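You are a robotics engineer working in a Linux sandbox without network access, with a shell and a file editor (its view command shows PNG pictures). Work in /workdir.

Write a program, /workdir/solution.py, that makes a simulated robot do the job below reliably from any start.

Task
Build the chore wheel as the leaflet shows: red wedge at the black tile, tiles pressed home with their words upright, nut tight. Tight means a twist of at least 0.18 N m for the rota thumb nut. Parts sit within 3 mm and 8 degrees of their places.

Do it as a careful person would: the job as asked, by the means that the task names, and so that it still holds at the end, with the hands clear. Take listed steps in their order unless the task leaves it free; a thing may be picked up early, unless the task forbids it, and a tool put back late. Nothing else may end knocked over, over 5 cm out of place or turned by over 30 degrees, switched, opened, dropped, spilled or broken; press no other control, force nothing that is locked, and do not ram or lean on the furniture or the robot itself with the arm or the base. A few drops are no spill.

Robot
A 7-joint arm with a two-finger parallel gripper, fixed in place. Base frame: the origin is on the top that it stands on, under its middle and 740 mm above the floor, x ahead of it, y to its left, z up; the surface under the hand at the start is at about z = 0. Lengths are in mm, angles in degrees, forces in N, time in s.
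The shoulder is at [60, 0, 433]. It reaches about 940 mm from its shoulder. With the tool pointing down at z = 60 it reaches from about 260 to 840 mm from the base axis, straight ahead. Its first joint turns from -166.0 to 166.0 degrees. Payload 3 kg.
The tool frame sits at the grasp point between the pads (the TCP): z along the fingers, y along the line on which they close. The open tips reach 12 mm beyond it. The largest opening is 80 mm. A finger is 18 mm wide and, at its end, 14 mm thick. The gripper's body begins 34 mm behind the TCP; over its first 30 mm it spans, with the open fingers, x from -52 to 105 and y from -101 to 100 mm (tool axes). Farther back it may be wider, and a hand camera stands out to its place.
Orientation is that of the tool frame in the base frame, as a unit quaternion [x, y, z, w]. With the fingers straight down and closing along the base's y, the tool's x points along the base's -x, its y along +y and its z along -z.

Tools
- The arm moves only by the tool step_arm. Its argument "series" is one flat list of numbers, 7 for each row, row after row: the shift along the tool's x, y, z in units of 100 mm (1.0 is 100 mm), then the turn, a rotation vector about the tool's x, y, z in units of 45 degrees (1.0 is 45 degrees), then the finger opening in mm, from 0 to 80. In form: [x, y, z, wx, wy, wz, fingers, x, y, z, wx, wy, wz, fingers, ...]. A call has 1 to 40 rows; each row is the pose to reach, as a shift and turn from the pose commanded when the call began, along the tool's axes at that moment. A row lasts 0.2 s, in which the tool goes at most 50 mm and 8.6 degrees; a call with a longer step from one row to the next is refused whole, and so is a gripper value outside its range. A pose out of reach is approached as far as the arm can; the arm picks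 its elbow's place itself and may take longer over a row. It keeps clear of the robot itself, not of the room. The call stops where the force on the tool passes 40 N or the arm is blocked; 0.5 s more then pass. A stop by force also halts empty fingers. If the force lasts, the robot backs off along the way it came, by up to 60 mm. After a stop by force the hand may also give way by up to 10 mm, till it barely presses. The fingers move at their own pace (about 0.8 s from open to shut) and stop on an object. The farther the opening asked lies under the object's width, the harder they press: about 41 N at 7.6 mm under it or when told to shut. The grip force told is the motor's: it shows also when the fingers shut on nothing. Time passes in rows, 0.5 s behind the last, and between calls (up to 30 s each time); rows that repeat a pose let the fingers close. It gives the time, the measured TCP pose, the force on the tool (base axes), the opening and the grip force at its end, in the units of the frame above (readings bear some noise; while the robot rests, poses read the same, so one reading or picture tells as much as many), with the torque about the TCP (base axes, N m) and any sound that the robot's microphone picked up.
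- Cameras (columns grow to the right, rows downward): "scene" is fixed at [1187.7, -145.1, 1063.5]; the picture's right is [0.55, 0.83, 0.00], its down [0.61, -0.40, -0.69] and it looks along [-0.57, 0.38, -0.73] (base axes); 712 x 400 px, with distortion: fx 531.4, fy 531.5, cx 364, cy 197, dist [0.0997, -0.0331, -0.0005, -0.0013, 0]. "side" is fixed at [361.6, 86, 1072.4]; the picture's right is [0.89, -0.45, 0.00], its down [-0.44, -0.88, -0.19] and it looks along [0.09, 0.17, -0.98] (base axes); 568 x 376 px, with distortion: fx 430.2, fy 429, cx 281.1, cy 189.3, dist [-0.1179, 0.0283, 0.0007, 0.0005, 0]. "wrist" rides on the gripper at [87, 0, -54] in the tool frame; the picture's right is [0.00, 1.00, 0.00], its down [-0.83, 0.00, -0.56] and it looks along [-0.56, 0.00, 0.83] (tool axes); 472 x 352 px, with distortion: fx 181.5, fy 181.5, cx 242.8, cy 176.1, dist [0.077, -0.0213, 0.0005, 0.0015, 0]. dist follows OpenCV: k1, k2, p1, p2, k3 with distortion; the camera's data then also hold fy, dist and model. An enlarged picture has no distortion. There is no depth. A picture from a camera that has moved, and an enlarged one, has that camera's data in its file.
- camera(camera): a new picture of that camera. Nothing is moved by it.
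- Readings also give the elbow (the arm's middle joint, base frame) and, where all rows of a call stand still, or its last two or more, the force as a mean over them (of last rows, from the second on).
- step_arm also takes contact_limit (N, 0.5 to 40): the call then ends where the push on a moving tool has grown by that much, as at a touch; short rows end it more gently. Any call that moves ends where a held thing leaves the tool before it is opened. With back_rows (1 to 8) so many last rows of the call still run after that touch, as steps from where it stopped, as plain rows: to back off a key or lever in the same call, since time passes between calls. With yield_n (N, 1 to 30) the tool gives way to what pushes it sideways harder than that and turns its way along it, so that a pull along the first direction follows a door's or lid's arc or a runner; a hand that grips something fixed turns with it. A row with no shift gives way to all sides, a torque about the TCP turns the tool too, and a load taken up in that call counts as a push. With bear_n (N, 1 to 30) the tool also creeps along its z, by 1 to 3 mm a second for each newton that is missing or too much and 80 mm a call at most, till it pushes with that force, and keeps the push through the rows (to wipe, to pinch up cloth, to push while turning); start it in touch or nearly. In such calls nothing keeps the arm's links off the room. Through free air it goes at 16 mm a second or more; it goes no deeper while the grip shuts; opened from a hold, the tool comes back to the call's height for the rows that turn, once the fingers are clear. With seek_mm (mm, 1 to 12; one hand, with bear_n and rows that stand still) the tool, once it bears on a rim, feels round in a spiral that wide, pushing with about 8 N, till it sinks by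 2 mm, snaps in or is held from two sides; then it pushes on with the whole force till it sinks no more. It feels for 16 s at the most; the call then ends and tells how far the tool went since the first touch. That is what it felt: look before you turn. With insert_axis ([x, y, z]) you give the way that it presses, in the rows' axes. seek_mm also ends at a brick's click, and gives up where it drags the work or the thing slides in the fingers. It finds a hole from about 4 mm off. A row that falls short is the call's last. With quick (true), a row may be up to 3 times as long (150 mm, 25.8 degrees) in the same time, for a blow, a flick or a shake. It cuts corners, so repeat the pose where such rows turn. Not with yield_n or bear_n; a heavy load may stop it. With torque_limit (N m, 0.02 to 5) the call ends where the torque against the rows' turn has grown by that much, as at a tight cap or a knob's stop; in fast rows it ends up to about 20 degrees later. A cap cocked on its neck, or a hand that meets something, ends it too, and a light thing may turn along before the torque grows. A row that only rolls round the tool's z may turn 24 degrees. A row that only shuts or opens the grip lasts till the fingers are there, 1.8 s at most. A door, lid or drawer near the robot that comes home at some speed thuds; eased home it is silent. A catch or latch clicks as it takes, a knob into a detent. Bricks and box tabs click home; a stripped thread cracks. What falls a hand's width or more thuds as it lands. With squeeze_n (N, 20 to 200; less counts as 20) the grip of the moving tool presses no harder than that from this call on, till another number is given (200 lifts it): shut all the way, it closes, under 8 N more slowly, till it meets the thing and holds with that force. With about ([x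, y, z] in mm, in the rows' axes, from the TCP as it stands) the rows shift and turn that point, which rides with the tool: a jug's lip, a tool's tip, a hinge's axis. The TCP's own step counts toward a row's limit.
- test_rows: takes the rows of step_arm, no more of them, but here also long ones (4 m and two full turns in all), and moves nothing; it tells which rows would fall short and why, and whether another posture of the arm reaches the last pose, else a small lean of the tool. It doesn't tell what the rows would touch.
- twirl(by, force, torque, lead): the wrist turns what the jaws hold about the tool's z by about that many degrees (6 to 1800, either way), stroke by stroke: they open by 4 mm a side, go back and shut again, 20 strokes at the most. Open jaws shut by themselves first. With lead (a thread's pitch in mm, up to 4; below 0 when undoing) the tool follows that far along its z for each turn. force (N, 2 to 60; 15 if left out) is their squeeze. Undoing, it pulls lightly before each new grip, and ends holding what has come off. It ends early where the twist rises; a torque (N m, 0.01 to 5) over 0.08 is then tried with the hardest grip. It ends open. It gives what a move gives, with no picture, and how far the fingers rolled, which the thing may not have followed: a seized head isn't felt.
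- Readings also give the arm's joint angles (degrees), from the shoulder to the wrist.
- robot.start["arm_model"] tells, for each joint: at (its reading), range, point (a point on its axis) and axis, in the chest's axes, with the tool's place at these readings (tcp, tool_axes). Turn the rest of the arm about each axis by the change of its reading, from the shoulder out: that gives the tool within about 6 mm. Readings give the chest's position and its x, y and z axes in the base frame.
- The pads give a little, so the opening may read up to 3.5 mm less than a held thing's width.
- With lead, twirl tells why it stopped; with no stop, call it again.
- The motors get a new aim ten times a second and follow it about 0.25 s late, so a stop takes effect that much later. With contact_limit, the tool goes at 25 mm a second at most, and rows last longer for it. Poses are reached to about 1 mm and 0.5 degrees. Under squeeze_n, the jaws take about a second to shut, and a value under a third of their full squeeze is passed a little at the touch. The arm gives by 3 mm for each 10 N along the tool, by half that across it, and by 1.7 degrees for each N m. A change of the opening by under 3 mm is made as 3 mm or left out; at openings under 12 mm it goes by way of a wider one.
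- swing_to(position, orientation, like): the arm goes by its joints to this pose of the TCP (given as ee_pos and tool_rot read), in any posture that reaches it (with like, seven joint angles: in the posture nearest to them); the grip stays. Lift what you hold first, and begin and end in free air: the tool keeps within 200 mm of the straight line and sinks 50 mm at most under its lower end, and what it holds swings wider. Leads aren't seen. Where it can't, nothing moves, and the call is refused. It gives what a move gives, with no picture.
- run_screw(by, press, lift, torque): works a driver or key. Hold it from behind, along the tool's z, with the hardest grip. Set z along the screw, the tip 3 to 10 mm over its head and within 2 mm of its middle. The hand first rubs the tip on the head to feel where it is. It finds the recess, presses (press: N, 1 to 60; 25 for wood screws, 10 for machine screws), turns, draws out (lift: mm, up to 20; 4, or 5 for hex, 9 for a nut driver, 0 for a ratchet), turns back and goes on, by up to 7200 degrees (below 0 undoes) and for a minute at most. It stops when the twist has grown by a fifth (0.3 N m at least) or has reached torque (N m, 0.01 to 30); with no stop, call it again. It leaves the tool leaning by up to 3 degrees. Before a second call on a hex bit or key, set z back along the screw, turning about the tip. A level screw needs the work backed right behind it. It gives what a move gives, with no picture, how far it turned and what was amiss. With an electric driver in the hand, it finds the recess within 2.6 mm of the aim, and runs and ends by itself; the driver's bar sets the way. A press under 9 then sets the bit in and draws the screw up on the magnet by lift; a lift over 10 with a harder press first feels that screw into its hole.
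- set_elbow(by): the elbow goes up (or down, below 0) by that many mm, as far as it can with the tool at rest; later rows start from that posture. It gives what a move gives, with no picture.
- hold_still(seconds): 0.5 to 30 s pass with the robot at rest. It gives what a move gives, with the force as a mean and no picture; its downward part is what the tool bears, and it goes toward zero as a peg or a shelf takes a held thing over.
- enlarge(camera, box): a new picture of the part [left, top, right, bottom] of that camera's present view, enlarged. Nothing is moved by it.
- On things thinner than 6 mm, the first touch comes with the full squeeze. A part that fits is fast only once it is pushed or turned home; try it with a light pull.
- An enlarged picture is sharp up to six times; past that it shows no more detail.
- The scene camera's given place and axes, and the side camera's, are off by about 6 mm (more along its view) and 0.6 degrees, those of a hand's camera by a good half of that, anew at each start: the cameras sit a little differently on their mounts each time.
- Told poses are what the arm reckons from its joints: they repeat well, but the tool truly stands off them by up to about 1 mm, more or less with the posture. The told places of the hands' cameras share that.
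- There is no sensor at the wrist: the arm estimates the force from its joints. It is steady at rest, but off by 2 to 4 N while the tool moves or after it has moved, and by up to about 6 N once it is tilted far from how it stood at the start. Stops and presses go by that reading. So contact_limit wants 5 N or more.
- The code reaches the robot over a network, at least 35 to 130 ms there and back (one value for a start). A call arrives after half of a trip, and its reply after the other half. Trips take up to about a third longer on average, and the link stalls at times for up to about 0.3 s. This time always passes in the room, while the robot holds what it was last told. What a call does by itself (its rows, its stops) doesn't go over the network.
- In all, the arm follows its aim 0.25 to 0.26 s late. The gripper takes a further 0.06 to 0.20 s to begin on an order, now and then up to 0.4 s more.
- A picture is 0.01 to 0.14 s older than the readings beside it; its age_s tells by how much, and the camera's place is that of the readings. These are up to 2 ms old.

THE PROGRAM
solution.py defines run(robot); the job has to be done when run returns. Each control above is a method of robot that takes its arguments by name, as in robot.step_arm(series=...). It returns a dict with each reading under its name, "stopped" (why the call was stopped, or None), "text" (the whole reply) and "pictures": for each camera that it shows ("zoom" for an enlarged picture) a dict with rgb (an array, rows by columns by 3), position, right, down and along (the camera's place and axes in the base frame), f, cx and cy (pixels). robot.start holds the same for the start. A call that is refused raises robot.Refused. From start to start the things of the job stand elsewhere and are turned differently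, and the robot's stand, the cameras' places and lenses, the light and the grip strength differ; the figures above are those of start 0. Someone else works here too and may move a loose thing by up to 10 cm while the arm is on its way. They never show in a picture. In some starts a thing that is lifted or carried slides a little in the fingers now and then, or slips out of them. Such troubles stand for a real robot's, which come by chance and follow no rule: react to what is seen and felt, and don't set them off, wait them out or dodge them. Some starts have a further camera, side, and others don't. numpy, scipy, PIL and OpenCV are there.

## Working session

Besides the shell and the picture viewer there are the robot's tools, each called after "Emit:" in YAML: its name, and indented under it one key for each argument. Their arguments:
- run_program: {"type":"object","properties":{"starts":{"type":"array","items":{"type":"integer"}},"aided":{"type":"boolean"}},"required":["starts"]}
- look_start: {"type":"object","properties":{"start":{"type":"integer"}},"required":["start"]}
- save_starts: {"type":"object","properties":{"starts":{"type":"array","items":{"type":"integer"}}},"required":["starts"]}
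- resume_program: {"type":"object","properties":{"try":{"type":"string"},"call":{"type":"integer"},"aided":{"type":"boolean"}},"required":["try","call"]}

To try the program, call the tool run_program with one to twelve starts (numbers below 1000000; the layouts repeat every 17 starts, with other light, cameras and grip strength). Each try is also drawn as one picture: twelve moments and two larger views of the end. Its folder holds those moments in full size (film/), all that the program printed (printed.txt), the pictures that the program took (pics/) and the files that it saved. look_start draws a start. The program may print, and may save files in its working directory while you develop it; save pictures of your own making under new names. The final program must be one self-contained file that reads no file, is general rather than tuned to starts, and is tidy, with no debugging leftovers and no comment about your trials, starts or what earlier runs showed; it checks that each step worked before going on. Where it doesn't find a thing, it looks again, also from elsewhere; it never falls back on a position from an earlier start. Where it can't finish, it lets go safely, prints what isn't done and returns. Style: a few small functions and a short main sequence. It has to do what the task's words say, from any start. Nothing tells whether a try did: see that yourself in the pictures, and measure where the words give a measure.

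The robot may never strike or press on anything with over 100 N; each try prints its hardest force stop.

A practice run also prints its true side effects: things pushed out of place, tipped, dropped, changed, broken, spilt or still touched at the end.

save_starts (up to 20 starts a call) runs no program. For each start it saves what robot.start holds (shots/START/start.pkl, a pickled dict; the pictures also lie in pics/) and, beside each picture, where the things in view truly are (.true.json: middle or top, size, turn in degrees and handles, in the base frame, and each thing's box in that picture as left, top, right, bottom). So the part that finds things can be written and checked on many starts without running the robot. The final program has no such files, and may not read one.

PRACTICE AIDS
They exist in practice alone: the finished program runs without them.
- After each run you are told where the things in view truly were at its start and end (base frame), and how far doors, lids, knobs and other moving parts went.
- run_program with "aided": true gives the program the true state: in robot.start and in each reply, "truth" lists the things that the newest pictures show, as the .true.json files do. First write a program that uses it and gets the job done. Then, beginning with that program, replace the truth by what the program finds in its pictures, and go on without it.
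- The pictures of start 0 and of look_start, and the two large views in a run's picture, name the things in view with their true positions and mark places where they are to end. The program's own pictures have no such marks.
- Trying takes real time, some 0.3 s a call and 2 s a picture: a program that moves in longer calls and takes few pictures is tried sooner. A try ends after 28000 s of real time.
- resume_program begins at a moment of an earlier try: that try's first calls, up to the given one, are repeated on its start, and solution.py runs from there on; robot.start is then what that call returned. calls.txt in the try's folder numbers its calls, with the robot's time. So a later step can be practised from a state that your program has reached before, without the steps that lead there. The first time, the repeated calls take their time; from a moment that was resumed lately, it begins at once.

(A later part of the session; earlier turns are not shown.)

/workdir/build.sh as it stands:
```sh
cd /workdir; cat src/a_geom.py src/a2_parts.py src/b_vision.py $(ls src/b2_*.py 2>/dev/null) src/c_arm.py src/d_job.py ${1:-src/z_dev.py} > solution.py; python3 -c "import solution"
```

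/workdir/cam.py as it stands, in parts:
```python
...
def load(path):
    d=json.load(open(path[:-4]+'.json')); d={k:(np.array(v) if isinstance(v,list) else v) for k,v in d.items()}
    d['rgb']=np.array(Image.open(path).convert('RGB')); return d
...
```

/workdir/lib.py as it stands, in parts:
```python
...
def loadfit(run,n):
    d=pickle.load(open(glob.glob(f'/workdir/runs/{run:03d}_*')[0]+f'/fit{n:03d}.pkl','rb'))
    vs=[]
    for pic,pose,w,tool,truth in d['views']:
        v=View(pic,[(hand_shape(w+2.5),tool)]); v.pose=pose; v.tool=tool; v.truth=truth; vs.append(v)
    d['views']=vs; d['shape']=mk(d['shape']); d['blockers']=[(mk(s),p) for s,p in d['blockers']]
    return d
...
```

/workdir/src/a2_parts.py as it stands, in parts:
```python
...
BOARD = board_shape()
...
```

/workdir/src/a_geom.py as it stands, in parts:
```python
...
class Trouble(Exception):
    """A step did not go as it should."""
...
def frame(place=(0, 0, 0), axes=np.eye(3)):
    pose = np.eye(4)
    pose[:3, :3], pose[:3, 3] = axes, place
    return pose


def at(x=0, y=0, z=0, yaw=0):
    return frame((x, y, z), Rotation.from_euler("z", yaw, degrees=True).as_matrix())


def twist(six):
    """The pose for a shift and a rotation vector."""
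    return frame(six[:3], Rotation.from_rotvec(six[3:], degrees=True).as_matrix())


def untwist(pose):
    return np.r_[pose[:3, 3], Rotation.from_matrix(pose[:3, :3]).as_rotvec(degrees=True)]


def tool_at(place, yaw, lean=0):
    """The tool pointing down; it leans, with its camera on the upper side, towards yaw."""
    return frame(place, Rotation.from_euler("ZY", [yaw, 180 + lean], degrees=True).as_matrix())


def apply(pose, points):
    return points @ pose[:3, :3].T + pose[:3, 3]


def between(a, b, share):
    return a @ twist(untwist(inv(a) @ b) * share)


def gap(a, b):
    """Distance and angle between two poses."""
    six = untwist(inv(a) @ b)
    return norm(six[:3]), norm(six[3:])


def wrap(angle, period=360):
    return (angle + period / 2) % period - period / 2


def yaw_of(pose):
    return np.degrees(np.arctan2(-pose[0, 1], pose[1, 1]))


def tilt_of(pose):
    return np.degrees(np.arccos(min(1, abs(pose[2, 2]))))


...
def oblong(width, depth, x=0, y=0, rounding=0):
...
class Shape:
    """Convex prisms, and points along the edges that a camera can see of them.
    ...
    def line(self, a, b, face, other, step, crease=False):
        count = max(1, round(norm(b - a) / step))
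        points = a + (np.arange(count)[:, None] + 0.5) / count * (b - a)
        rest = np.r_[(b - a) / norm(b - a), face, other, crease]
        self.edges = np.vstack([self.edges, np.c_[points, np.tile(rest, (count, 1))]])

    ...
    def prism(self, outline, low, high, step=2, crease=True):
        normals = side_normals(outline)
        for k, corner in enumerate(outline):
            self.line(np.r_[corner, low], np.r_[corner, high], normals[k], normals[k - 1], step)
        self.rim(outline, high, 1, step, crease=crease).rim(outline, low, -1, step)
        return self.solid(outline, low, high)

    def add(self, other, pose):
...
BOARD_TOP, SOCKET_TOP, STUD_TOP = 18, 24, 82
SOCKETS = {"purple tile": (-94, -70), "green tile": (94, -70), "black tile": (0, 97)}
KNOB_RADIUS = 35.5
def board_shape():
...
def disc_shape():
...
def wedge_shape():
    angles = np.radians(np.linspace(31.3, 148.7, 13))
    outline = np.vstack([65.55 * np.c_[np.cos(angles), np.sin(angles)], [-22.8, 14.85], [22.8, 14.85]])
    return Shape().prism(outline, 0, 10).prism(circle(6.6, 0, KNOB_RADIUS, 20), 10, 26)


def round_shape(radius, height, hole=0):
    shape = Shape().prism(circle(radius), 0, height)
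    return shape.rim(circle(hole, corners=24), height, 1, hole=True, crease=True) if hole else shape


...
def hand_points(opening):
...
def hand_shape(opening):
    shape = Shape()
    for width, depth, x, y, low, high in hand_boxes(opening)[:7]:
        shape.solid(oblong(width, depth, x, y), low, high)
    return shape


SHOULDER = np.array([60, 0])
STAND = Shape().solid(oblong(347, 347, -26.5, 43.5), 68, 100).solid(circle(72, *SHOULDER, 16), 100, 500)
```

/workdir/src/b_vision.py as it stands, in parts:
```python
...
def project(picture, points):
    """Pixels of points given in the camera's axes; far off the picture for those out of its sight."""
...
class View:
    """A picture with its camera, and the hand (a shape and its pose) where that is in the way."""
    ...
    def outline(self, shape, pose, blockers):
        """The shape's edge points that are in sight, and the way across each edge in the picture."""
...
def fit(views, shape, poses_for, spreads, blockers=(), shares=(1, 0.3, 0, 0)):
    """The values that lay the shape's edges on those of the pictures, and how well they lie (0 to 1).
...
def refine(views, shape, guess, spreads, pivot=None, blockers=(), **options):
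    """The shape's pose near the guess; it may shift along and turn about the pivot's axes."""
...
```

View /tmp/m.jpg

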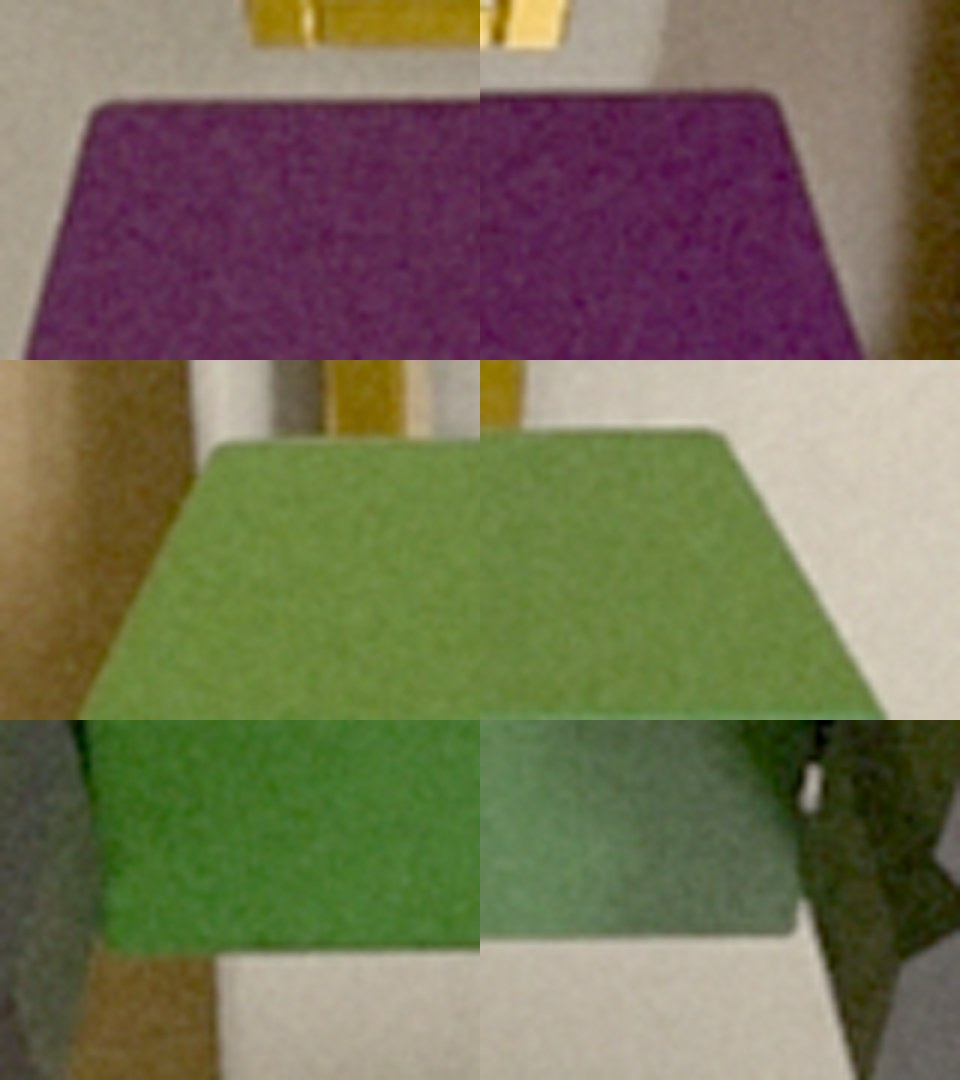

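```bash
cd /workdir && cat > t22.py <<'E'
from lib import *
from scipy.optimize import least_squares
shots,truth=pickle.load(open('runs/006_start4/shots.pkl','rb'))
print(len(shots),[s['tag'] for s in shots])
B0=at(392.24,289.04,0,-.71); mount=twist(np.array([0.27,-1.7,-5.2,-0.14,-0.11,-0.26]))
obs=[]
for s in shots:
    tool=frame(s['p'],s['R']); v=View(s['pic'],[(hand_shape(s['w']),tool)]); told=v.pose; v.pose=told@mount
    pts,_=v.outline(BOARD,B0,[])
    if len(pts)<250: continue
    p,sup=refine([v],BOARD,B0,[3,3,3,1,1,1])
    if sup>.6: obs.append((told,tool,inv(v.pose)@p,s['tag'],len(pts),sup))
print(len(obs))
for k,name in enumerate(['camera','ee']):
    M0=np.eye(4) if k==0 else inv(obs[0][1])@obs[0][0]
    def res(x): return np.concatenate([untwist(inv(B0@twist(x[:6]))@o[k]@M0@twist(x[6:])@o[2])*[1,1,1,3,3,3] for o in obs])
    r=least_squares(res,np.zeros(12),loss='soft_l1'); R=r.fun.reshape(-1,6)/[1,1,1,3,3,3]
    print(name,r.x,R.std(0))
    for o,rr in zip(obs,R): print('  ',o[3],o[4],round(o[5],2),o[1][:3,3].round(),round(yaw_of(o[1])),rr)
E
python3 t22.py | cut -c1-200 | head -70
cat > t23.py <<'E'
from lib import *
from scipy.optimize import least_squares
# tile dims from hover + in-hand views, each view has own pose
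data=[]
for n in [2,9,16,4,11,18,3,10,17]:
    d=loadfit(10,n); v=d['views'][0]; data.append((n,v,d))
for n,v,d in data:
    best=[]
    for w in (23.2,23.6,24,24.4):
      for h in (17,17.4,17.8,18.2):
        sh=Shape().prism(oblong(56,w),18-h,18)
        p,s=refine([v],sh,d['result'][0],[3,3,3,1.5,1.5,1])
        best.append((round(s,3),w,h,untwist(inv(d['guess'])@p)))
    best.sort(key=lambda b:-b[0]); print(n,*best[:2])
E
python3 t23.py | sed 's/np.float64//g'
```

```text
54 ['over', 'board', 'boardz', 'stud', 'board', 'boardz', 'stud', 'board', 'boardz', 'stud', 'board', 'boardz', 'stud', 'board', 'boardz', 'stud', 'board', 'boardz', 'stud', 'board', 'boardz', 'stud',
19
camera [ 0.03 -0.04  0.31 -0.18 -0.02  0.16  0.58 -0.67 -5.51 -0.01 -0.11 -0.4 ] [0.26 0.34 0.33 0.14 0.17 0.15]
   over 565 0.77 [392. 310. 331.] 60 [-0.24 -1.17  0.25  0.08 -0.31 -0.57]
   board 491 0.85 [423. 310. 199.] 0 [-0.07 -0.   -0.19  0.05  0.14  0.05]
   boardz 487 0.87 [423. 310. 199.] 0 [0.17 0.14 0.26 0.05 0.12 0.04]
   board 440 0.84 [392. 340. 200.] 90 [-0.08 -0.28 -0.01  0.06 -0.02 -0.07]
   boardz 414 0.88 [392. 340. 200.] 90 [-0.24 -0.    0.45  0.07 -0.01 -0.03]
   board 489 0.82 [362. 310. 200.] -180 [-0.09 -0.15  0.16 -0.3   0.44  0.02]
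   boardz 486 0.86 [362. 310. 200.] -180 [-0.26 -0.31  0.33 -0.1   0.06  0.03]
   board 559 0.85 [407. 283. 200.] -60 [-0.45  0.31 -0.22  0.15  0.    0.01]
   boardz 522 0.91 [407. 283. 200.] -60 [-0.05  0.21  0.55  0.14  0.2  -0.  ]
   board 577 0.85 [392. 339. 170.] 90 [ 0.22  0.23 -0.04 -0.25  0.09  0.14]
   boardz 540 0.85 [392. 339. 170.] 90 [ 0.02  0.36  0.36 -0.18  0.02  0.  ]
   board 428 0.85 [401. 313. 171.] 20 [ 0.49 -0.23 -0.71  0.1  -0.11  0.22]
   boardz 404 0.89 [401. 313. 171.] 20 [ 0.14  0.1   0.14  0.01 -0.23 -0.09]
   board 577 0.83 [392. 310. 129.] 141 [ 0.41  0.05 -0.39 -0.04  0.11 -0.  ]
   boardz 348 0.87 [392. 310. 129.] 141 [ 0.02 -0.04  0.15  0.05  0.05  0.01]
   board 524 0.83 [392. 310. 101.] 90 [-0.19 -0.12 -0.5  -0.23 -0.07  0.08]
   boardz 280 0.87 [392. 310. 101.] 90 [-0.34  0.36 -0.36  0.19 -0.11 -0.04]
   board 463 0.85 [392. 310. 110.] 45 [ 0.15 -0.13 -0.19 -0.04 -0.14  0.07]
   boardz 296 0.87 [392. 310. 110.] 45 [ 0.43  0.31 -0.12  0.06 -0.16 -0.13]
ee [ 0.62 -0.04  1.28 -0.16  0.05  0.37 -0.34 -0.03 -6.26 -0.05  0.07 -0.66] [0.28 0.34 0.27 0.16 0.2  0.18]
   over 565 0.77 [392. 310. 331.] 60 [-0.16 -1.    0.32  0.1  -0.4  -0.47]
   board 491 0.85 [423. 310. 199.] 0 [ 0.09 -0.04 -0.27  0.1   0.18  0.02]
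   boardz 487 0.87 [423. 310. 199.] 0 [ 0.36  0.16  0.07  0.1   0.16 -0.05]
   board 440 0.84 [392. 340. 200.] 90 [ 0.08 -0.27 -0.05  0.05 -0.02  0.04]
   boardz 414 0.88 [392. 340. 200.] 90 [-0.04  0.02  0.32  0.04 -0.01  0.2 ]
   board 489 0.82 [362. 310. 200.] -180 [-0.26 -0.31  0.03 -0.38  0.49  0.06]
   boardz 486 0.86 [362. 310. 200.] -180 [-0.36 -0.54  0.19 -0.17  0.1   0.16]
   board 559 0.85 [407. 283. 200.] -60 [-0.6   0.28 -0.29  0.17  0.03  0.  ]
   boardz 522 0.91 [407. 283. 200.] -60 [-0.29  0.23  0.48  0.15  0.23 -0.07]
   board 577 0.85 [392. 339. 170.] 90 [ 0.24  0.27 -0.07 -0.24  0.17  0.17]
   boardz 540 0.85 [392. 339. 170.] 90 [ 0.13  0.42  0.35 -0.18  0.1   0.1 ]
   board 428 0.85 [401. 313. 171.] 20 [ 0.27 -0.12 -0.7   0.1  -0.14  0.13]
   boardz 404 0.89 [401. 313. 171.] 20 [-0.06  0.32  0.18  0.06 -0.25 -0.26]
   board 577 0.83 [392. 310. 129.] 141 [ 0.5  -0.08 -0.25 -0.09  0.06  0.09]
   boardz 348 0.87 [392. 310. 129.] 141 [ 0.15 -0.07  0.16 -0.   -0.02  0.19]
   board 524 0.83 [392. 310. 101.] 90 [-0.15 -0.12 -0.18 -0.28 -0.13 -0.08]
   boardz 280 0.87 [392. 310. 101.] 90 [-0.32  0.4  -0.1   0.16 -0.15 -0.27]
   board 463 0.85 [392. 310. 110.] 45 [ 0.06 -0.1  -0.15 -0.01 -0.17  0.03]
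   boardz 296 0.87 [392. 310. 110.] 45 [ 0.29  0.29 -0.07  0.1  -0.19 -0.26]
2 ((0.902), 23.2, 17.4, array([ 0.35,  1.83, -0.14,  2.15,  0.32,  0.53])) ((0.899), 23.6, 17, array([ 0.34,  1.83, -0.43,  1.27,  0.34,  0.57]))
9 ((0.904), 23.6, 18.2, array([ 0.21,  1.31,  0.1 ,  1.16, -0.15,  0.32])) ((0.898), 23.6, 17.8, array([ 0.21,  1.23,  0.12,  0.93, -0.13,  0.32]))
16 ((0.935), 23.6, 17, array([ 0.34,  1.43, -1.07,  1.11,  0.01,  0.33])) ((0.923), 23.2, 17.4, array([ 0.35,  1.44, -0.81,  1.98, -0.01,  0.31]))
4 ((0.845), 23.2, 17, array([-0.55, -1.25,  0.19,  0.34,  0.5 ,  0.73])) ((0.807), 23.6, 17, array([-0.51, -1.03, -0.02, -0.19,  0.41,  0.63]))
11 ((0.902), 23.6, 17, array([-0.98, -2.67,  2.39, -0.7 ,  1.02,  0.36])) ((0.881), 23.6, 17.4, array([-1.01, -2.45,  2.23, -0.35,  1.18,  0.45]))
18 ((0.746), 23.2, 17, array([-0.33, -1.06,  0.11,  1.11,  0.11,  0.45])) ((0.709), 23.6, 17, array([-0.25, -0.8 , -0.11,  0.64, -0.11,  0.26]))
3 ((0.831), 23.2, 17, array([-0.77,  0.27,  0.37,  1.67,  0.13,  0.11])) ((0.81), 23.6, 17, array([-0.72,  0.51,  0.14,  1.18, -0.01, -0.06]))
10 ((0.81), 23.6, 17, array([-0.87,  0.31, -0.28,  1.06, -0.07,  0.03])) ((0.795), 23.2, 17.4, array([-0.92,  0.1 ,  0.35,  1.82, -0.21, -0.03]))
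17 ((0.768), 23.2, 17, array([-1.46, -1.1 ,  0.59, -0.79, -0.11,  0.11])) ((0.762), 23.6, 17, array([-1.48, -0.86,  0.39, -1.24,  0.05,  0.35]))
```

```bash
cd /workdir && cat > src/a2_parts.py <<'E'


# ---------------------------------------------------------------- the kit

class Part:
    """seat: its place on the board; entry: how far above that it begins to fit;
    tips: how high above its underside the finger tips stay; grips: (yaw, width) pairs;
    period: the turn after which it is the same again, 0 for any."""

    def __init__(self, shape, seat, entry, tips, grips, period=360, handle=(0, 0)):
        self.shape, self.seat, self.entry, self.tips = shape, seat, entry, tips
        self.grips, self.period, self.handle = grips, period, handle

    def corners(self, margin=0):
        points = self.shape.edges[:, :3]
        spans = zip(points.min(0) - margin, points.max(0) + margin)
        return np.stack(np.meshgrid(*spans), -1).reshape(-1, 3)


def all_round(width, step=15):
    return [(yaw, width) for yaw in range(0, 360, step)]


def tile(name):
    return Part(Shape().prism(oblong(55.6, 23.3), 0.4, 17.6), at(*SOCKETS[name], BOARD_TOP), 6, 9.5,
                [(90, 56), (270, 56), (0, 24), (180, 24)])


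def wedge(yaw):
    return Part(wedge_shape(), at(z=33.5, yaw=yaw), 5.5, 12,
                [(turn, 13) for turn in (90, 270, 65, 115, 245, 295)], handle=(0, KNOB_RADIUS))


BOARD = board_shape()
PARTS = {
    "purple tile": tile("purple tile"),
    "green tile": tile("green tile"),
    "black tile": tile("black tile"),
    "spacer": Part(round_shape(20.1, 10, 4.35), at(z=BOARD_TOP), 64, 1.5, all_round(40), 0),
    "disc": Part(disc_shape(), at(z=28), 54, 20, all_round(28, 30), 120),
    "blue wedge": wedge(120),
    "yellow wedge": wedge(-120),
    "red wedge": wedge(0),
    "cap": Part(round_shape(21.5, 26, 4.4), at(z=44), 38, 17.5, all_round(43), 0),
    "nut": Part(round_shape(14.8, 16), at(z=70), 12, 4, all_round(30), 0),
}
E
cat > src/c_arm.py <<'E'


# ---------------------------------------------------------------- the arm

def raised(pose, by):
    return at(z=by) @ pose


def backed(pose, by):
    return pose @ at(z=-by)


def polar(pose):
    """Radius, bearing and height about the shoulder, and the tool's yaw within the wrist's range."""
    x, y = pose[:2, 3] - SHOULDER
    bearing = np.degrees(np.arctan2(y, x))
    return np.array([np.hypot(x, y), bearing, pose[2, 3], bearing + 45 + wrap(yaw_of(pose) - bearing - 45)])


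def straight(start, *goals, step=30):
    way = [start]
    for goal in goals:
        distance, angle = gap(way[-1], goal)
        count = int(max(distance / step, angle / 7)) + 1
        way += [between(way[-1], goal, k / count) for k in range(1, count + 1)]
    return way[1:]


def arc(a, b):
    """An eased way round the robot's base from a to b."""
    start, end = polar(a), polar(b)
    leans = [frame(axes=(at(yaw=-yaw_of(pose)) @ pose)[:3, :3]) for pose in (a, b)]
    turn = abs(end[3] - start[3]) + gap(*leans)[1]
    count = int(max(gap(a, b)[0] / 24, turn / 5.2)) + 2
    way = []
    for time in np.arange(1, count + 1) / count:
        share = time - 0.4 * np.sin(2 * np.pi * time) / (2 * np.pi)
        radius, bearing, height, yaw = start + share * (end - start)
        way.append(at(*SHOULDER + radius * at(yaw=bearing)[:2, 0], height, yaw) @ between(*leans, share))
    return way


def way_up(pose, height):
    """Up from a pose near the table, and out from whatever the tool leans under."""
    way = [raised(pose, 10)]
    if tilt_of(pose) > 10 and STAND.distance(raised(pose, 85 - pose[2, 3])[None, :3, 3]) < 130 > pose[2, 3] + 30:
        way.append(backed(way[-1], 60))
    return way + [raised(way[-1], max(height - way[-1][2, 3], 0))]


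def route(start, goal, height):
    """Up to the height, round to the goal, and down."""
    out, back = way_up(start, height), way_up(goal, height)
    return straight(start, *out) + arc(out[-1], back[-1]) + straight(*back[::-1], goal)


class Arm:
    """Moves in the base frame, and pictures of the hand's camera."""

    def __init__(self, robot):
        self.robot, self.opening, self.heard = robot, 80, ""
        self.read(robot.start)
        self.aim = self.pose
        self.lens = robot.start["pictures"]["wrist"]
        self.camera = inv(self.pose) @ View(self.lens).pose

    def read(self, reply):
        self.reply, self.width = reply, reply["width"]
        self.pose = frame(reply["ee_pos"], Rotation.from_quat(reply["tool_rot"]).as_matrix())
        self.heard += "".join(line for line in reply["text"].splitlines() if line.startswith("heard"))
        return reply

    def rows(self, way):
        series, last = [], np.zeros(3)
        for pose in way:
            six = untwist(inv(self.aim) @ pose)
            axis = six[3:] / (norm(six[3:]) + 1e-9)
            last = min((six[3:] + turn * axis for turn in (0, -360, 360)), key=lambda same: norm(same - last))
            series += [*(six[:3] / 100).tolist(), *(last / 45).tolist(), float(self.opening)]
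        return series

    def reaches(self, way):
        kept = way[::-max(3, len(way) // 40 + 1)][::-1]
        try:
            return "every row is in reach" in self.robot.test_rows(series=self.rows(kept))["text"]
        except self.robot.Refused:
            return False

    def follow(self, way, settle=3, **options):
        """Runs through the poses and lets the arm settle; tells why it stopped early, if it did."""
        poses = straight(self.aim, *way, step=45) + way[-1:] * settle
        for first in range(0, len(poses), 40):
            part = poses[first:first + 40]
            stopped = self.read(self.robot.step_arm(series=self.rows(part), **options))["stopped"]
            self.aim = self.pose if stopped or "bear_n" in options else part[-1]
            if stopped:
                return stopped

    def go(self, way, within=3):
        """A move through free air."""
        for _ in range(3):
            stopped = self.follow(way)
            if stopped:
                raise Trouble(stopped)
            self.aim = between(self.aim, self.pose, 1 if gap(self.aim, self.pose)[0] > 1.2 else 0.4)
            miss = gap(self.pose, way[-1])[0]
            if miss < within:
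                return
            if miss > 25:
                break
            way = way[-1:]
        if miss > 4:
            raise Trouble("the arm fell short")

    def feel(self, target, step=3, limit=7):
        """Goes straight towards the target, slowly, till it is there or a touch holds it up."""
        for _ in range(6):
            before = self.pose
            stopped = self.follow(straight(self.aim, target, step=step), settle=0, contact_limit=limit)
            if stopped and "left the tool" in stopped:
                raise Trouble(stopped)
            if not stopped or gap(before, self.pose)[0] < 1:
                break

    def grip(self, opening):
        self.opening = min(opening, 80)
        self.follow([self.aim], settle=1)

    def look(self, points=None):
        """An enlarged picture of the hand's camera that takes in the points, or nearly all it sees."""
        size = np.array(self.lens["rgb"].shape[1::-1])
        low, high = np.zeros(2), size * [1, 0.84]
        if points is not None:
            pixels = project(self.lens, apply(inv(self.pose @ self.camera), points))
            low, high = pixels.min(0).clip(0, size), pixels.max(0).clip(0, size)
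        half = size * np.clip(((high - low) / size).max(), 1 / 6, 0.84) / 2
        middle = ((low + high) / 2).clip(half, size - half)
        reply = self.read(self.robot.enlarge(camera="wrist", box=[int(v) for v in (*middle - half, *middle + half)]))
        view = View(reply["pictures"]["zoom"], [(hand_shape(self.width + 2.5), self.pose)])
        view.pose = self.pose @ self.camera
        return view
E
cat > src/d_job.py <<'E'


# ---------------------------------------------------------------- the job

CLEAR = 100
NUT_RESTS = [(100, 55), (-100, 55), (100, 105), (-100, 105)]
PITCH, TIGHT = 1.25, 0.3


def pivot_at(pose, point):
    return frame(apply(pose, np.array(point, float)))


def strain(pose):
    """How awkward the wrist's turn is at this pose of the tool."""
    _, bearing, _, yaw = polar(pose)
    return max(0, abs(yaw - bearing - 45) - 100) / 10 + abs(wrap(yaw - bearing)) / 200


class Job:
    """What is known of the board, the wheel's spin on it, and the loose, held and built parts."""

    def __init__(self, robot):
        self.robot, self.arm = robot, Arm(robot)
        self.board, self.spin, self.loose, self.built, self.held = None, 0, {}, [], None

    def seat(self, name):
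        return self.board @ at(yaw=0 if "tile" in name else self.spin) @ PARTS[name].seat

    def assembly(self, names=None):
        """The board with what is built on it, or just the named parts, in the board's frame."""
        shape = Shape().add(BOARD, np.eye(4)) if names is None else Shape()
        for name in self.built if names is None else names:
            shape.add(PARTS[name].shape, inv(self.board) @ self.seat(name))
        return shape

    def in_hand(self, name):
        return [] if self.held is None else [(PARTS[name].shape, self.arm.pose @ self.held)]

    def travel(self, goal, height=130):
        self.arm.go(route(self.arm.aim, goal, height))

    # ------------------------------------------------------------ measuring

    def calibrate(self):
        """Finds the board's pose and the camera's true place on the hand, from several sides."""
        arm, views = self.arm, []
        bearing = polar(self.board)[1]
        for turn, lean, height in ((0, 25, 190), (-75, 5, 190), (-20, 0, 115), (70, 10, 130), (150, 5, 170)):
            self.travel(tool_at(self.board[:3, 3] + [0, 0, height], bearing + turn, lean), 130 if views else 320)
            views.append(arm.look())

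        def poses_for(values):
            board = self.board @ twist(values[:6])
            return [view.pose @ inv(view.pose @ twist(values[6:])) @ board for view in views]

        values, support = fit(views, BOARD, poses_for, [3, 3, 1.5, 0.1, 0.1, 1, 3, 3, 4, 0.3, 0.3, 0.3],
                              shares=(1, 0.6, 0.3, 0.15, 0, 0, 0))
        if support < 0.5:
            raise Trouble("the board was not made out")
        self.board, arm.camera = self.board @ twist(values[:6]), arm.camera @ twist(values[6:])

    def see_held(self, name):
        """Measures how the part sits in the fingers."""
        arm, part = self.arm, PARTS[name]
        if arm.width < 8:
            raise Trouble("it is not in the fingers")
        guess = arm.pose @ self.held
        for margin, spreads in ((7, [1.5, 1, 1.5, 1, 3, 3]), (25, [4, 1, 5, 2, 10, 10])):
            view = arm.look(apply(guess, part.corners(margin)))
            pose, support = refine([view], part.shape, guess, spreads, arm.pose, [(self.assembly(), self.board)])
            if support > 0.55:
                self.held = inv(arm.pose) @ pose
                return view
        raise Trouble("it was not made out in the fingers")

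    def see_board(self, name, views):
        """Measures the board anew, most of all at this part's seat, and the spin of the wheel."""
        part, blockers = PARTS[name], self.in_hand(name)
        pivot = pivot_at(self.seat(name), (*part.handle, part.entry))
        wheel = [n for n in self.built if n == "disc" or "wedge" in n]
        fixed = Shape().add(BOARD, np.eye(4)).add(self.assembly([n for n in self.built if "tile" in n]), np.eye(4))
        board, support = refine(views, fixed, self.board, [3, 3, 1, 0.15, 0.15, 1.5], pivot,
                                blockers + [(self.assembly(wheel + self.built[8:]), self.board)])
        if support < 0.5:
            raise Trouble("the board was not made out")
        self.board = board
        if wheel:
            pose, _ = refine(views, self.assembly(wheel), board, [0.4, 0.4, 0.4, 0.2, 0.2, 6],
                             pivot_at(board, (0, 0, 40)), blockers + [(self.assembly(self.built[8:]), board)])
            self.spin += yaw_of(inv(board) @ pose)
            return pose @ inv(self.board @ at(yaw=yaw_of(inv(board) @ pose)))
        return np.eye(4)

    def seat_view(self, name):
        part, seat = PARTS[name], self.seat(name)
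        points = PARTS["disc"].corners(4) if "wedge" in name else part.corners(15)
        return self.arm.look(np.vstack([apply(raised(seat, z), points) for z in (0, part.entry)]))

    # ------------------------------------------------------------ picking up

    def clearance(self, pose, opening, skip):
        points = apply(pose, hand_points(opening))
        things = [(self.assembly(), self.board)] + [(PARTS[n].shape, p) for n, p in self.loose.items() if n != skip]
        return min(STAND.distance(points) - 4, *(shape.distance(apply(inv(place), points)) for shape, place in things))

    def choose_grasp(self, name):
        """The tool's pose on the part and the part's width there: clear of all else, and within reach."""
        part, start, options = PARTS[name], self.loose[name], []
        for lean in (42, 47) if name == "spacer" else (0, 20, 33, 40, 47):
            drop = 12 * np.cos(np.radians(lean)) + 8.3 * np.sin(np.radians(lean))
            for k, (yaw, width) in enumerate(part.grips):
                grasp = tool_at((*part.handle, part.tips + drop), yaw, lean)
                room = self.clearance(start @ grasp, width + 10, name)
                cost = lean / (5 if name == "nut" else 20) + strain(start @ grasp) + max(0, 8 - room) / 2
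                if part.period == 360:
                    goal = self.seat(name) @ grasp
                    cost += strain(goal) / 2 + 10 * (self.clearance(goal, width + 8, name) < 0) + 0.7 * (k > 1)
                if room > 0:
                    options.append((cost, len(options), grasp, width))
        for _, _, grasp, width in sorted(options):
            way = route(self.arm.aim, start @ grasp, 130)
            if part.period == 360:
                way += route(way[-1], self.seat(name) @ grasp, 130)
            if self.arm.reaches(way):
                return grasp, width
        raise Trouble("no way to take hold of it")

    def pick(self, name):
        arm, part = self.arm, PARTS[name]
        grasp, width = self.choose_grasp(name)
        arm.opening = 80
        self.travel(backed(self.loose[name] @ grasp, 50))
        view = arm.look(apply(self.loose[name], part.corners(14)))
        pose, support = refine([view], part.shape, self.loose[name], [4, 4, 0.8, 0.1, 0.1, 4])
        if support < 0.6:
            raise Trouble("it is not where it was")
        self.loose[name], arm.opening = pose, width + 11
        arm.go(straight(arm.aim, backed(pose @ grasp, 25), step=10))
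        arm.feel(pose @ grasp, 4)
        arm.grip(0)
        if abs(arm.width - width + 1) > 4:
            raise Trouble("the fingers missed it")
        self.held = inv(arm.pose) @ self.loose.pop(name)
        arm.go([raised(arm.aim, 12)])
        self.see_held(name)

    # ------------------------------------------------------------ putting in place

    def choose_turn(self, name, places):
        """The best place, turned as the part's symmetry allows, to bring the held part to."""
        part, options = PARTS[name], []
        for number, place in enumerate(places):
            for turn in np.arange(0, 360, part.period or 15):
                goal = place @ at(yaw=turn) @ inv(self.held)
                room = self.clearance(goal, self.arm.width + 8, name)
                away = abs(wrap(yaw_of(goal) - yaw_of(self.board) - 90)) if tilt_of(goal) > 10 else 180
                options.append((strain(goal) + max(0, 6 - room) / 2 + max(0, 80 - away) / 40, number, turn))
        for _, number, turn in sorted(options):
            goal = places[number] @ at(yaw=turn) @ inv(self.held)
            hover = raised(goal, CLEAR - places[number][2, 3])
            if self.arm.reaches(route(self.arm.aim, hover, hover[2, 3]) + straight(hover, goal)):
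                return number, at(yaw=turn)
        raise Trouble("no way to its place")

    def height(self, name):
        """How far the held part's underside is above its seat, at its highest."""
        underside = PARTS[name].corners()
        underside = underside[underside[:, 2] < 1] * (1 if PARTS[name].period == 360 else 0)
        return apply(inv(self.seat(name)) @ self.arm.pose @ self.held, underside)[:, 2].max()

    def bring(self, name):
        """Carries the held part to just above where it begins to fit."""
        arm, part = self.arm, PARTS[name]
        _, turn = self.choose_turn(name, [self.seat(name)])
        play = np.eye(4)

        def tool(height, out=0):
            return play @ self.seat(name) @ at(0, out, height) @ turn @ inv(self.held)

        out = 5 if "wedge" in name else 0
        high = tool(CLEAR - part.seat[2, 3], out)
        self.travel(high, high[2, 3])
        play = self.see_board(name, [arm.look()])
        if part.period == 360:
            arm.go(straight(arm.aim, tool(part.entry + 28, out), step=15))
        self.see_held(name)
        play = self.see_board(name, [arm.look(), self.seat_view(name)])
        arm.go(straight(arm.aim, tool(part.entry + 6, out), step=10)
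               + straight(tool(part.entry + 6, out), tool(part.entry + 3), step=2), within=0.45)

    def sink(self, name, to, step, limit):
        self.arm.feel(raised(self.arm.pose, to - self.height(name)), step, limit)

    def insert(self, name):
        """Lowers the held part into its seat, feeling for the way in where it catches."""
        arm, part = self.arm, PARTS[name]
        self.sink(name, part.entry - 6, 1.2, 7)
        self.see_held(name)
        if self.height(name) > part.entry - 2.2:
            down = (arm.pose[:3, :3].T @ [0, 0, -1]).tolist()
            arm.follow([arm.aim], settle=1, bear_n=9, seek_mm=3, insert_axis=down)
            self.see_held(name)
        if self.height(name) > 6:
            self.sink(name, 4, 4, 12)
        self.sink(name, -3, 1.5, 9)
        if self.height(name) > 4:
            raise Trouble("it does not go in")

    def press(self):
        """Pushes down till the tile snaps home."""
        for limit in (22, 34):
            if "snap" not in self.arm.heard:
                self.arm.follow(straight(self.arm.aim, raised(self.arm.aim, -14), step=1.2), contact_limit=limit)

    def let_go(self, rise=60):
        arm = self.arm
        arm.grip(arm.width + 10)
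        self.held = None
        arm.follow([raised(arm.aim, 4)], settle=0)
        arm.go([raised(arm.aim, rise - 4)], within=12)

    def check(self, name):
        """Looks whether the part has stayed in its seat."""
        arm, part = self.arm, PARTS[name]
        arm.grip(80)
        views = [arm.look(), self.seat_view(name)]
        self.see_board(name, views)
        seat = self.seat(name)
        pose, support = refine(views, part.shape, seat, [1, 1, 2, 3, 3, 3], seat @ at(*part.handle),
                               [(self.assembly(), self.board)])
        self.built.append(name)

    def place(self, name):
        self.arm.heard = ""
        self.bring(name)
        self.insert(name)
        if "tile" in name:
            self.press()
        self.let_go()
        self.check(name)

    def stand_nut(self):
        """Puts the nut down on the board, where it can be taken from straight above."""
        rests = [self.board @ at(x, y, BOARD_TOP) for x, y in NUT_RESTS]
        number, turn = self.choose_turn("nut", rests)
        goal = rests[number] @ turn @ inv(self.held)
        self.travel(raised(goal, 12))
        self.arm.feel(raised(goal, -3), 1.5)
        self.loose["nut"] = rests[number]
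        self.let_go()

    def screw_on(self):
        arm = self.arm
        self.bring("nut")
        self.sink("nut", 6, 1.2, 7)
        self.see_held("nut")
E
cat > src/z_dev.py <<'E'


np.set_printoptions(precision=2,suppress=True,linewidth=200)
NAMES={'nylon spacer':'spacer','rota disc':'disc','hub cap':'cap','red room wedge':'red wedge','yellow room wedge':'yellow wedge','blue room wedge':'blue wedge','rota thumb nut':'nut','black bins tile':'black tile','green floors tile':'green tile','purple bath tile':'purple tile'}
import pickle, sys
_n=[0]; _job=[None]
def _who(k=2):
    f=sys._getframe(k); out=[]
    while f and len(out)<3 and f.f_code.co_name!='run':
        if not f.f_code.co_name.startswith('_'): out.append(f.f_code.co_name)
        f=f.f_back
    return '<'.join(out)
def _S(s): return (s.solids,s.edges)
_refine=refine
def refine(views,shape,guess,spreads,pivot=None,blockers=(),**kw):
    r=_refine(views,shape,guess,spreads,pivot,blockers,**kw); _n[0]+=1
    pv=guess if pivot is None else pivot
    pickle.dump(dict(views=[(v.picture,v.pose,getattr(v,'width',80),v.hand[0][1] if v.hand else None,getattr(v,'truth',None)) for v in views],shape=_S(shape),guess=guess,spreads=spreads,pivot=pivot,blockers=[(_S(s),p) for s,p in blockers],kw=kw,result=r),open(f'fit{_n[0]:03d}.pkl','wb'))
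    print(f'  [{_n[0]}]',_who(),untwist(inv(pv)@r[0]@inv(guess)@pv),round(r[1],2))
    return r
_look=Arm.look
def _look2(self,*a,**k):
    v=_look(self,*a,**k); v.width=self.width; v.truth=self.reply.get('truth'); return v
Arm.look=_look2
_read=Arm.read
def _read2(self,reply):
    _read(self,reply); job=_job[0]; who=_who()
    if job and not who.startswith('look'):
        extra=[l for l in reply['text'].split('\n') if l.split(':')[0] not in ('clock','ee_pos','tool_rot','force','wrist_torque','width','grasp_force','joint angles','elbow','chest position','chest axes')]
        rel=''
        if job.held is not None and getattr(job,'now',None):
            part=PARTS[job.now]; H=at(*part.handle); rel=untwist(inv(job.seat(job.now)@H)@self.pose@job.held@H)
        if extra or not who.startswith('follow<go') or (len(rel) and norm(rel[:2])<2 and rel[2]<part.entry+5):
            print('   ',who.replace('follow<',''),rel,'F',reply['force'],'w',reply['width'],' | '.join(extra)[:260].replace('the force on the tool changed by as much as was asked; the commanded pose now lies on the row\'s line, as far along as the tool got','touch'))
    return reply
Arm.read=_read2
_cg=Job.choose_grasp
def _cg2(self,name):
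    self.now=name; g,w=_cg(self,name); print(name,'grasp yaw',round(yaw_of(g)),'lean',round(tilt_of(g)),w,polar(self.loose[name]@g),'t',self.arm.reply['clock']); return g,w
Job.choose_grasp=_cg2
def run(robot):
    job=Job(robot); arm=job.arm; _job[0]=job
    for t in robot.start['truth']:
        p=at(*t['centre'][:2],t.get('foot_top_z',[0])[0],t.get('yaw',0))
        if t['name']=='rota board': job.board=p@at(0,-20)
        if t['name'] in NAMES: job.loose[NAMES[t['name']]]=p@at(0,-40.2 if 'wedge' in t['name'] else 0)
    c=arm.camera; b=job.board; job.calibrate(); print('calib',untwist(inv(b)@job.board),untwist(inv(c)@arm.camera))
    for name in PARTS:
        job.pick(name)
        if name=='nut': break
        job.place(name); print('spin',round(job.spin,2))
    if tilt_of(job.held)>8:
        job.stand_nut(); job.pick('nut')
    job.screw_on()
    pickle.dump((job.board,job.spin,job.held,arm.camera,arm.aim),open('state.pkl','wb'))
E
sh build.sh
```

```text
(no output)
```

Emit:
run_program:
  starts: [2]
  aided: true

```text
start 2: the program crashed; ended at 6 s after 2 calls; force stops 0; side effects: none; picture: runs/011_start2/film.png
truly, at the start (base frame, mm): rota board middle [383.0, 291.0, 41.0], turned -4.0 degrees; nylon spacer middle [174.0, 244.0, 9.0], turned -177.0 degrees; rota disc middle [100.0, 368.0, 23.0], turned 3.0 degrees; hub cap middle [38.0, 238.0, 17.0], turned -177.0 degrees; red room wedge middle [632.0, 234.0, 17.0], turned 1.0 degrees; yellow room wedge middle [629.0, 395.0, 17.0], turned 1.0 degrees; blue room wedge middle [631.0, 314.0, 17.0], turned 1.0 degrees; rota thumb nut middle [106.0, 241.0, 12.0], turned -177.0 degrees; black bins tile middle [742.0, 230.0, 13.0], turned 91.0 degrees; green floors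 tile middle [739.0, 402.0, 13.0], turned 91.0 degrees; purple bath tile middle [741.0, 316.0, 13.0], turned 91.0 degrees
truly, at the end (base frame, mm): rota board middle [383.0, 291.0, 41.0], turned -4.0 degrees; nylon spacer middle [174.0, 244.0, 9.0], turned -177.0 degrees; rota disc middle [100.0, 368.0, 23.0], turned 3.0 degrees; hub cap middle [38.0, 238.0, 17.0], turned -177.0 degrees; red room wedge middle [632.0, 234.0, 17.0], turned 1.0 degrees; yellow room wedge middle [629.0, 395.0, 17.0], turned 1.0 degrees; blue room wedge middle [631.0, 314.0, 17.0], turned 1.0 degrees; rota thumb nut middle [106.0, 241.0, 12.0], turned -177.0 degrees; black bins tile middle [742.0, 230.0, 13.0], turned 91.0 degrees; green floors tile middle [739.0, 402.0, 13.0], turned 91.0 degrees; purple bath tile middle [741.0, 316.0, 13.0], turned 91.0 degrees; chore wheel leaflet middle [446.0, 587.0, 133.0], turned 2.0 degrees; grey disc tray middle [102.0, 323.0, 6.0], turned 3.0 degrees; grey piece tray middle [671.0, 315.0, 6.0], turned 1.0 degrees; blue network plug middle [718.0, 496.0, 7.0], turned -157.0 degrees
    go<travel  F [0.8, -0.1, 2.7] w 80.0 mean force: [0.95, -0.08, 2.81] | joints allow a turn about the tool's z of: [120.0, -250.0]
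Traceback (most recent call last):
  File "solution.py", line 836, in run
    c=arm.camera; b=job.board; job.calibrate(); print('calib',untwist(inv(b)@job.board),untwist(inv(c)@arm.camera))
                               ~~~~~~~~~~~~~^^
  File "solution.py", line 583, in calibrate
    views.append(arm.look())
                 ~~~~~~~~^^
  File "solution.py", line 812, in _look2
    v=_look(self,*a,**k); v.width=self.width; v.truth=self.reply.get('truth'); return v
  File "solution.py", line 529, in look
    reply = self.read(self.robot.enlarge(camera="wrist", box=[int(v) for v in (*middle - half, *middle + half)]))
  File "solution.py", line 816, in _read2
    _read(self,reply); job=_job[0]; who=_who()
    ~~~~~^^^^^^^^^^^^
  File "solution.py", line 459, in read
    self.reply, self.width = reply, reply["width"]
                                    ~~~~~^^^^^^^^^
KeyError: 'width'
```

```bash
cd /workdir && python3 - <<'E'
s=open('src/c_arm.py').read()
s=s.replace('''        reply = self.read(self.robot.enlarge(camera="wrist", box=[int(v) for v in (*middle - half, *middle + half)]))
''','''        reply = self.robot.enlarge(camera="wrist", box=[int(v) for v in (*middle - half, *middle + half)])
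''')
open('src/c_arm.py','w').write(s)
s=open('src/z_dev.py').read()
s=s.replace("v.truth=self.reply.get('truth'); return v","v.truth=_truth[0]; return v")
s=s.replace("'chest position','chest axes')]","'chest position','chest axes','mean force') and not l.startswith('joints allow')]")
s=s.replace("def run(robot):\n","""_truth=[None]
class _R:
    def __init__(s,r): s.r=r
    def __getattr__(s,k): return getattr(s.r,k)
    def enlarge(s,**k):
        x=s.r.enlarge(**k); _truth[0]=x.get('truth'); return x
def run(robot):
    robot=_R(robot)
""")
open('src/z_dev.py','w').write(s)
E
sh build.sh
```

```text
(no output)
```

Emit:
run_program:
  starts: [2]
  aided: true

```text
start 2: the program crashed; ended at 69 s after 33 calls; force stops 0; side effects: rota bath is still touched; picture: runs/012_start2/film.png
truly, at the start (base frame, mm): rota board middle [383.0, 291.0, 41.0], turned -4.0 degrees; nylon spacer middle [174.0, 244.0, 9.0], turned -177.0 degrees; rota disc middle [100.0, 368.0, 23.0], turned 3.0 degrees; hub cap middle [38.0, 238.0, 17.0], turned -177.0 degrees; red room wedge middle [632.0, 234.0, 17.0], turned 1.0 degrees; yellow room wedge middle [629.0, 395.0, 17.0], turned 1.0 degrees; blue room wedge middle [631.0, 314.0, 17.0], turned 1.0 degrees; rota thumb nut middle [106.0, 241.0, 12.0], turned -177.0 degrees; black bins tile middle [742.0, 230.0, 13.0], turned 91.0 degrees; green floors tile middle [739.0, 402.0, 13.0], turned 91.0 degrees; purple bath tile middle [741.0, 316.0, 13.0], turned 91.0 degrees
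truly, at the end (base frame, mm): rota board middle [382.0, 289.0, 41.0], turned -3.0 degrees; nylon spacer middle [174.0, 244.0, 9.0], turned -177.0 degrees; rota disc middle [100.0, 368.0, 23.0], turned 3.0 degrees; hub cap middle [38.0, 238.0, 17.0], turned -177.0 degrees; red room wedge middle [632.0, 234.0, 17.0], turned 1.0 degrees; yellow room wedge middle [629.0, 395.0, 17.0], turned 1.0 degrees; blue room wedge middle [631.0, 314.0, 17.0], turned 1.0 degrees; rota thumb nut middle [106.0, 241.0, 12.0], turned -177.0 degrees; black bins tile middle [742.0, 230.0, 13.0], turned 91.0 degrees; green floors tile middle [739.0, 402.0, 13.0], turned 91.0 degrees; purple bath tile middle [284.0, 205.0, 28.0], turned -3.0 degrees; grey disc tray middle [102.0, 323.0, 6.0], turned 3.0 degrees; grey piece tray middle [671.0, 315.0, 6.0], turned 1.0 degrees; chore wheel leaflet middle [446.0, 587.0, 133.0], turned 2.0 degrees
calib [0.44 0.91 0.32 0.   0.01 0.55] [-1.52  2.43 -6.05  0.16  0.58  0.14]
purple tile grasp yaw 0 lean 0 24 [750.74  24.89  25.5   91.  ] t 28.3
  [1] pick [-0.59  0.5   3.4  -0.    0.08  0.29] 0.8
    feel<pick  F [1.7, 1.1, 4.8] w 35.1 
    grip<pick  F [1.8, 1.1, 5.1] w 22.6 
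  [2] see_held<pick [ 0.43  0.16 -0.76  0.26 -2.87  0.02] 0.72
  [3] see_board<bring<place [ 0.28  0.24 -0.13 -0.03 -0.04 -0.1 ] 0.81
  [4] see_held<bring<place [-0.54 -0.15  0.45  0.46 -0.41  0.66] 0.73
  [5] see_board<bring<place [ 0.23  0.04 -0.22 -0.07  0.04 -0.23] 0.76
    go<bring [-0.03  0.17  9.8  -0.04  0.24  0.07] F [-0.5, 0.3, 4.1] w 22.6 
    go<bring [ 0.01  0.27  9.7  -0.04  0.13 -0.05] F [-0.8, 0.0, 6.4] w 22.6 
    go<bring [ 0.01  0.27  9.7  -0.04  0.13 -0.05] F [-0.9, 0.1, 6.4] w 22.6 
    feel<sink [-0.14  0.06  9.4  -0.03  0.01  0.06] F [1.1, 0.2, 3.5] w 22.6 stopped in row 4: touch
  [6] see_held<insert<place [ 0.43  0.23  1.13 -0.17  2.43 -0.89] 0.77
    insert<place [-2.25 -3.    4.09  0.42  1.52  0.4 ] F [-0.7, 0.5, 4.9] w 22.6 the tool went since the first touch: [-1.3, -3.3, -4.3] | stopped in row 2: it sank and bears again, or is held from two sides; the commanded pose is now the measured one
  [7] see_held<insert<place [ 0.36  0.01 -0.13 -0.01 -0.84 -0.26] 0.83
    feel<sink [-2.28 -2.98  4.22  0.44  0.68  0.53] F [-0.2, 0.1, 2.7] w 22.6 stopped in row 4: touch
Traceback (most recent call last):
  File "solution.py", line 847, in run
    job.place(name); print('spin',round(job.spin,2))
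    ~~~~~~~~~^^^^^^
  File "solution.py", line 769, in place
    self.insert(name)
    ~~~~~~~~~~~^^^^^^
  File "solution.py", line 740, in insert
    raise Trouble("it does not go in")
<run_path>.Trouble: it does not go in
```

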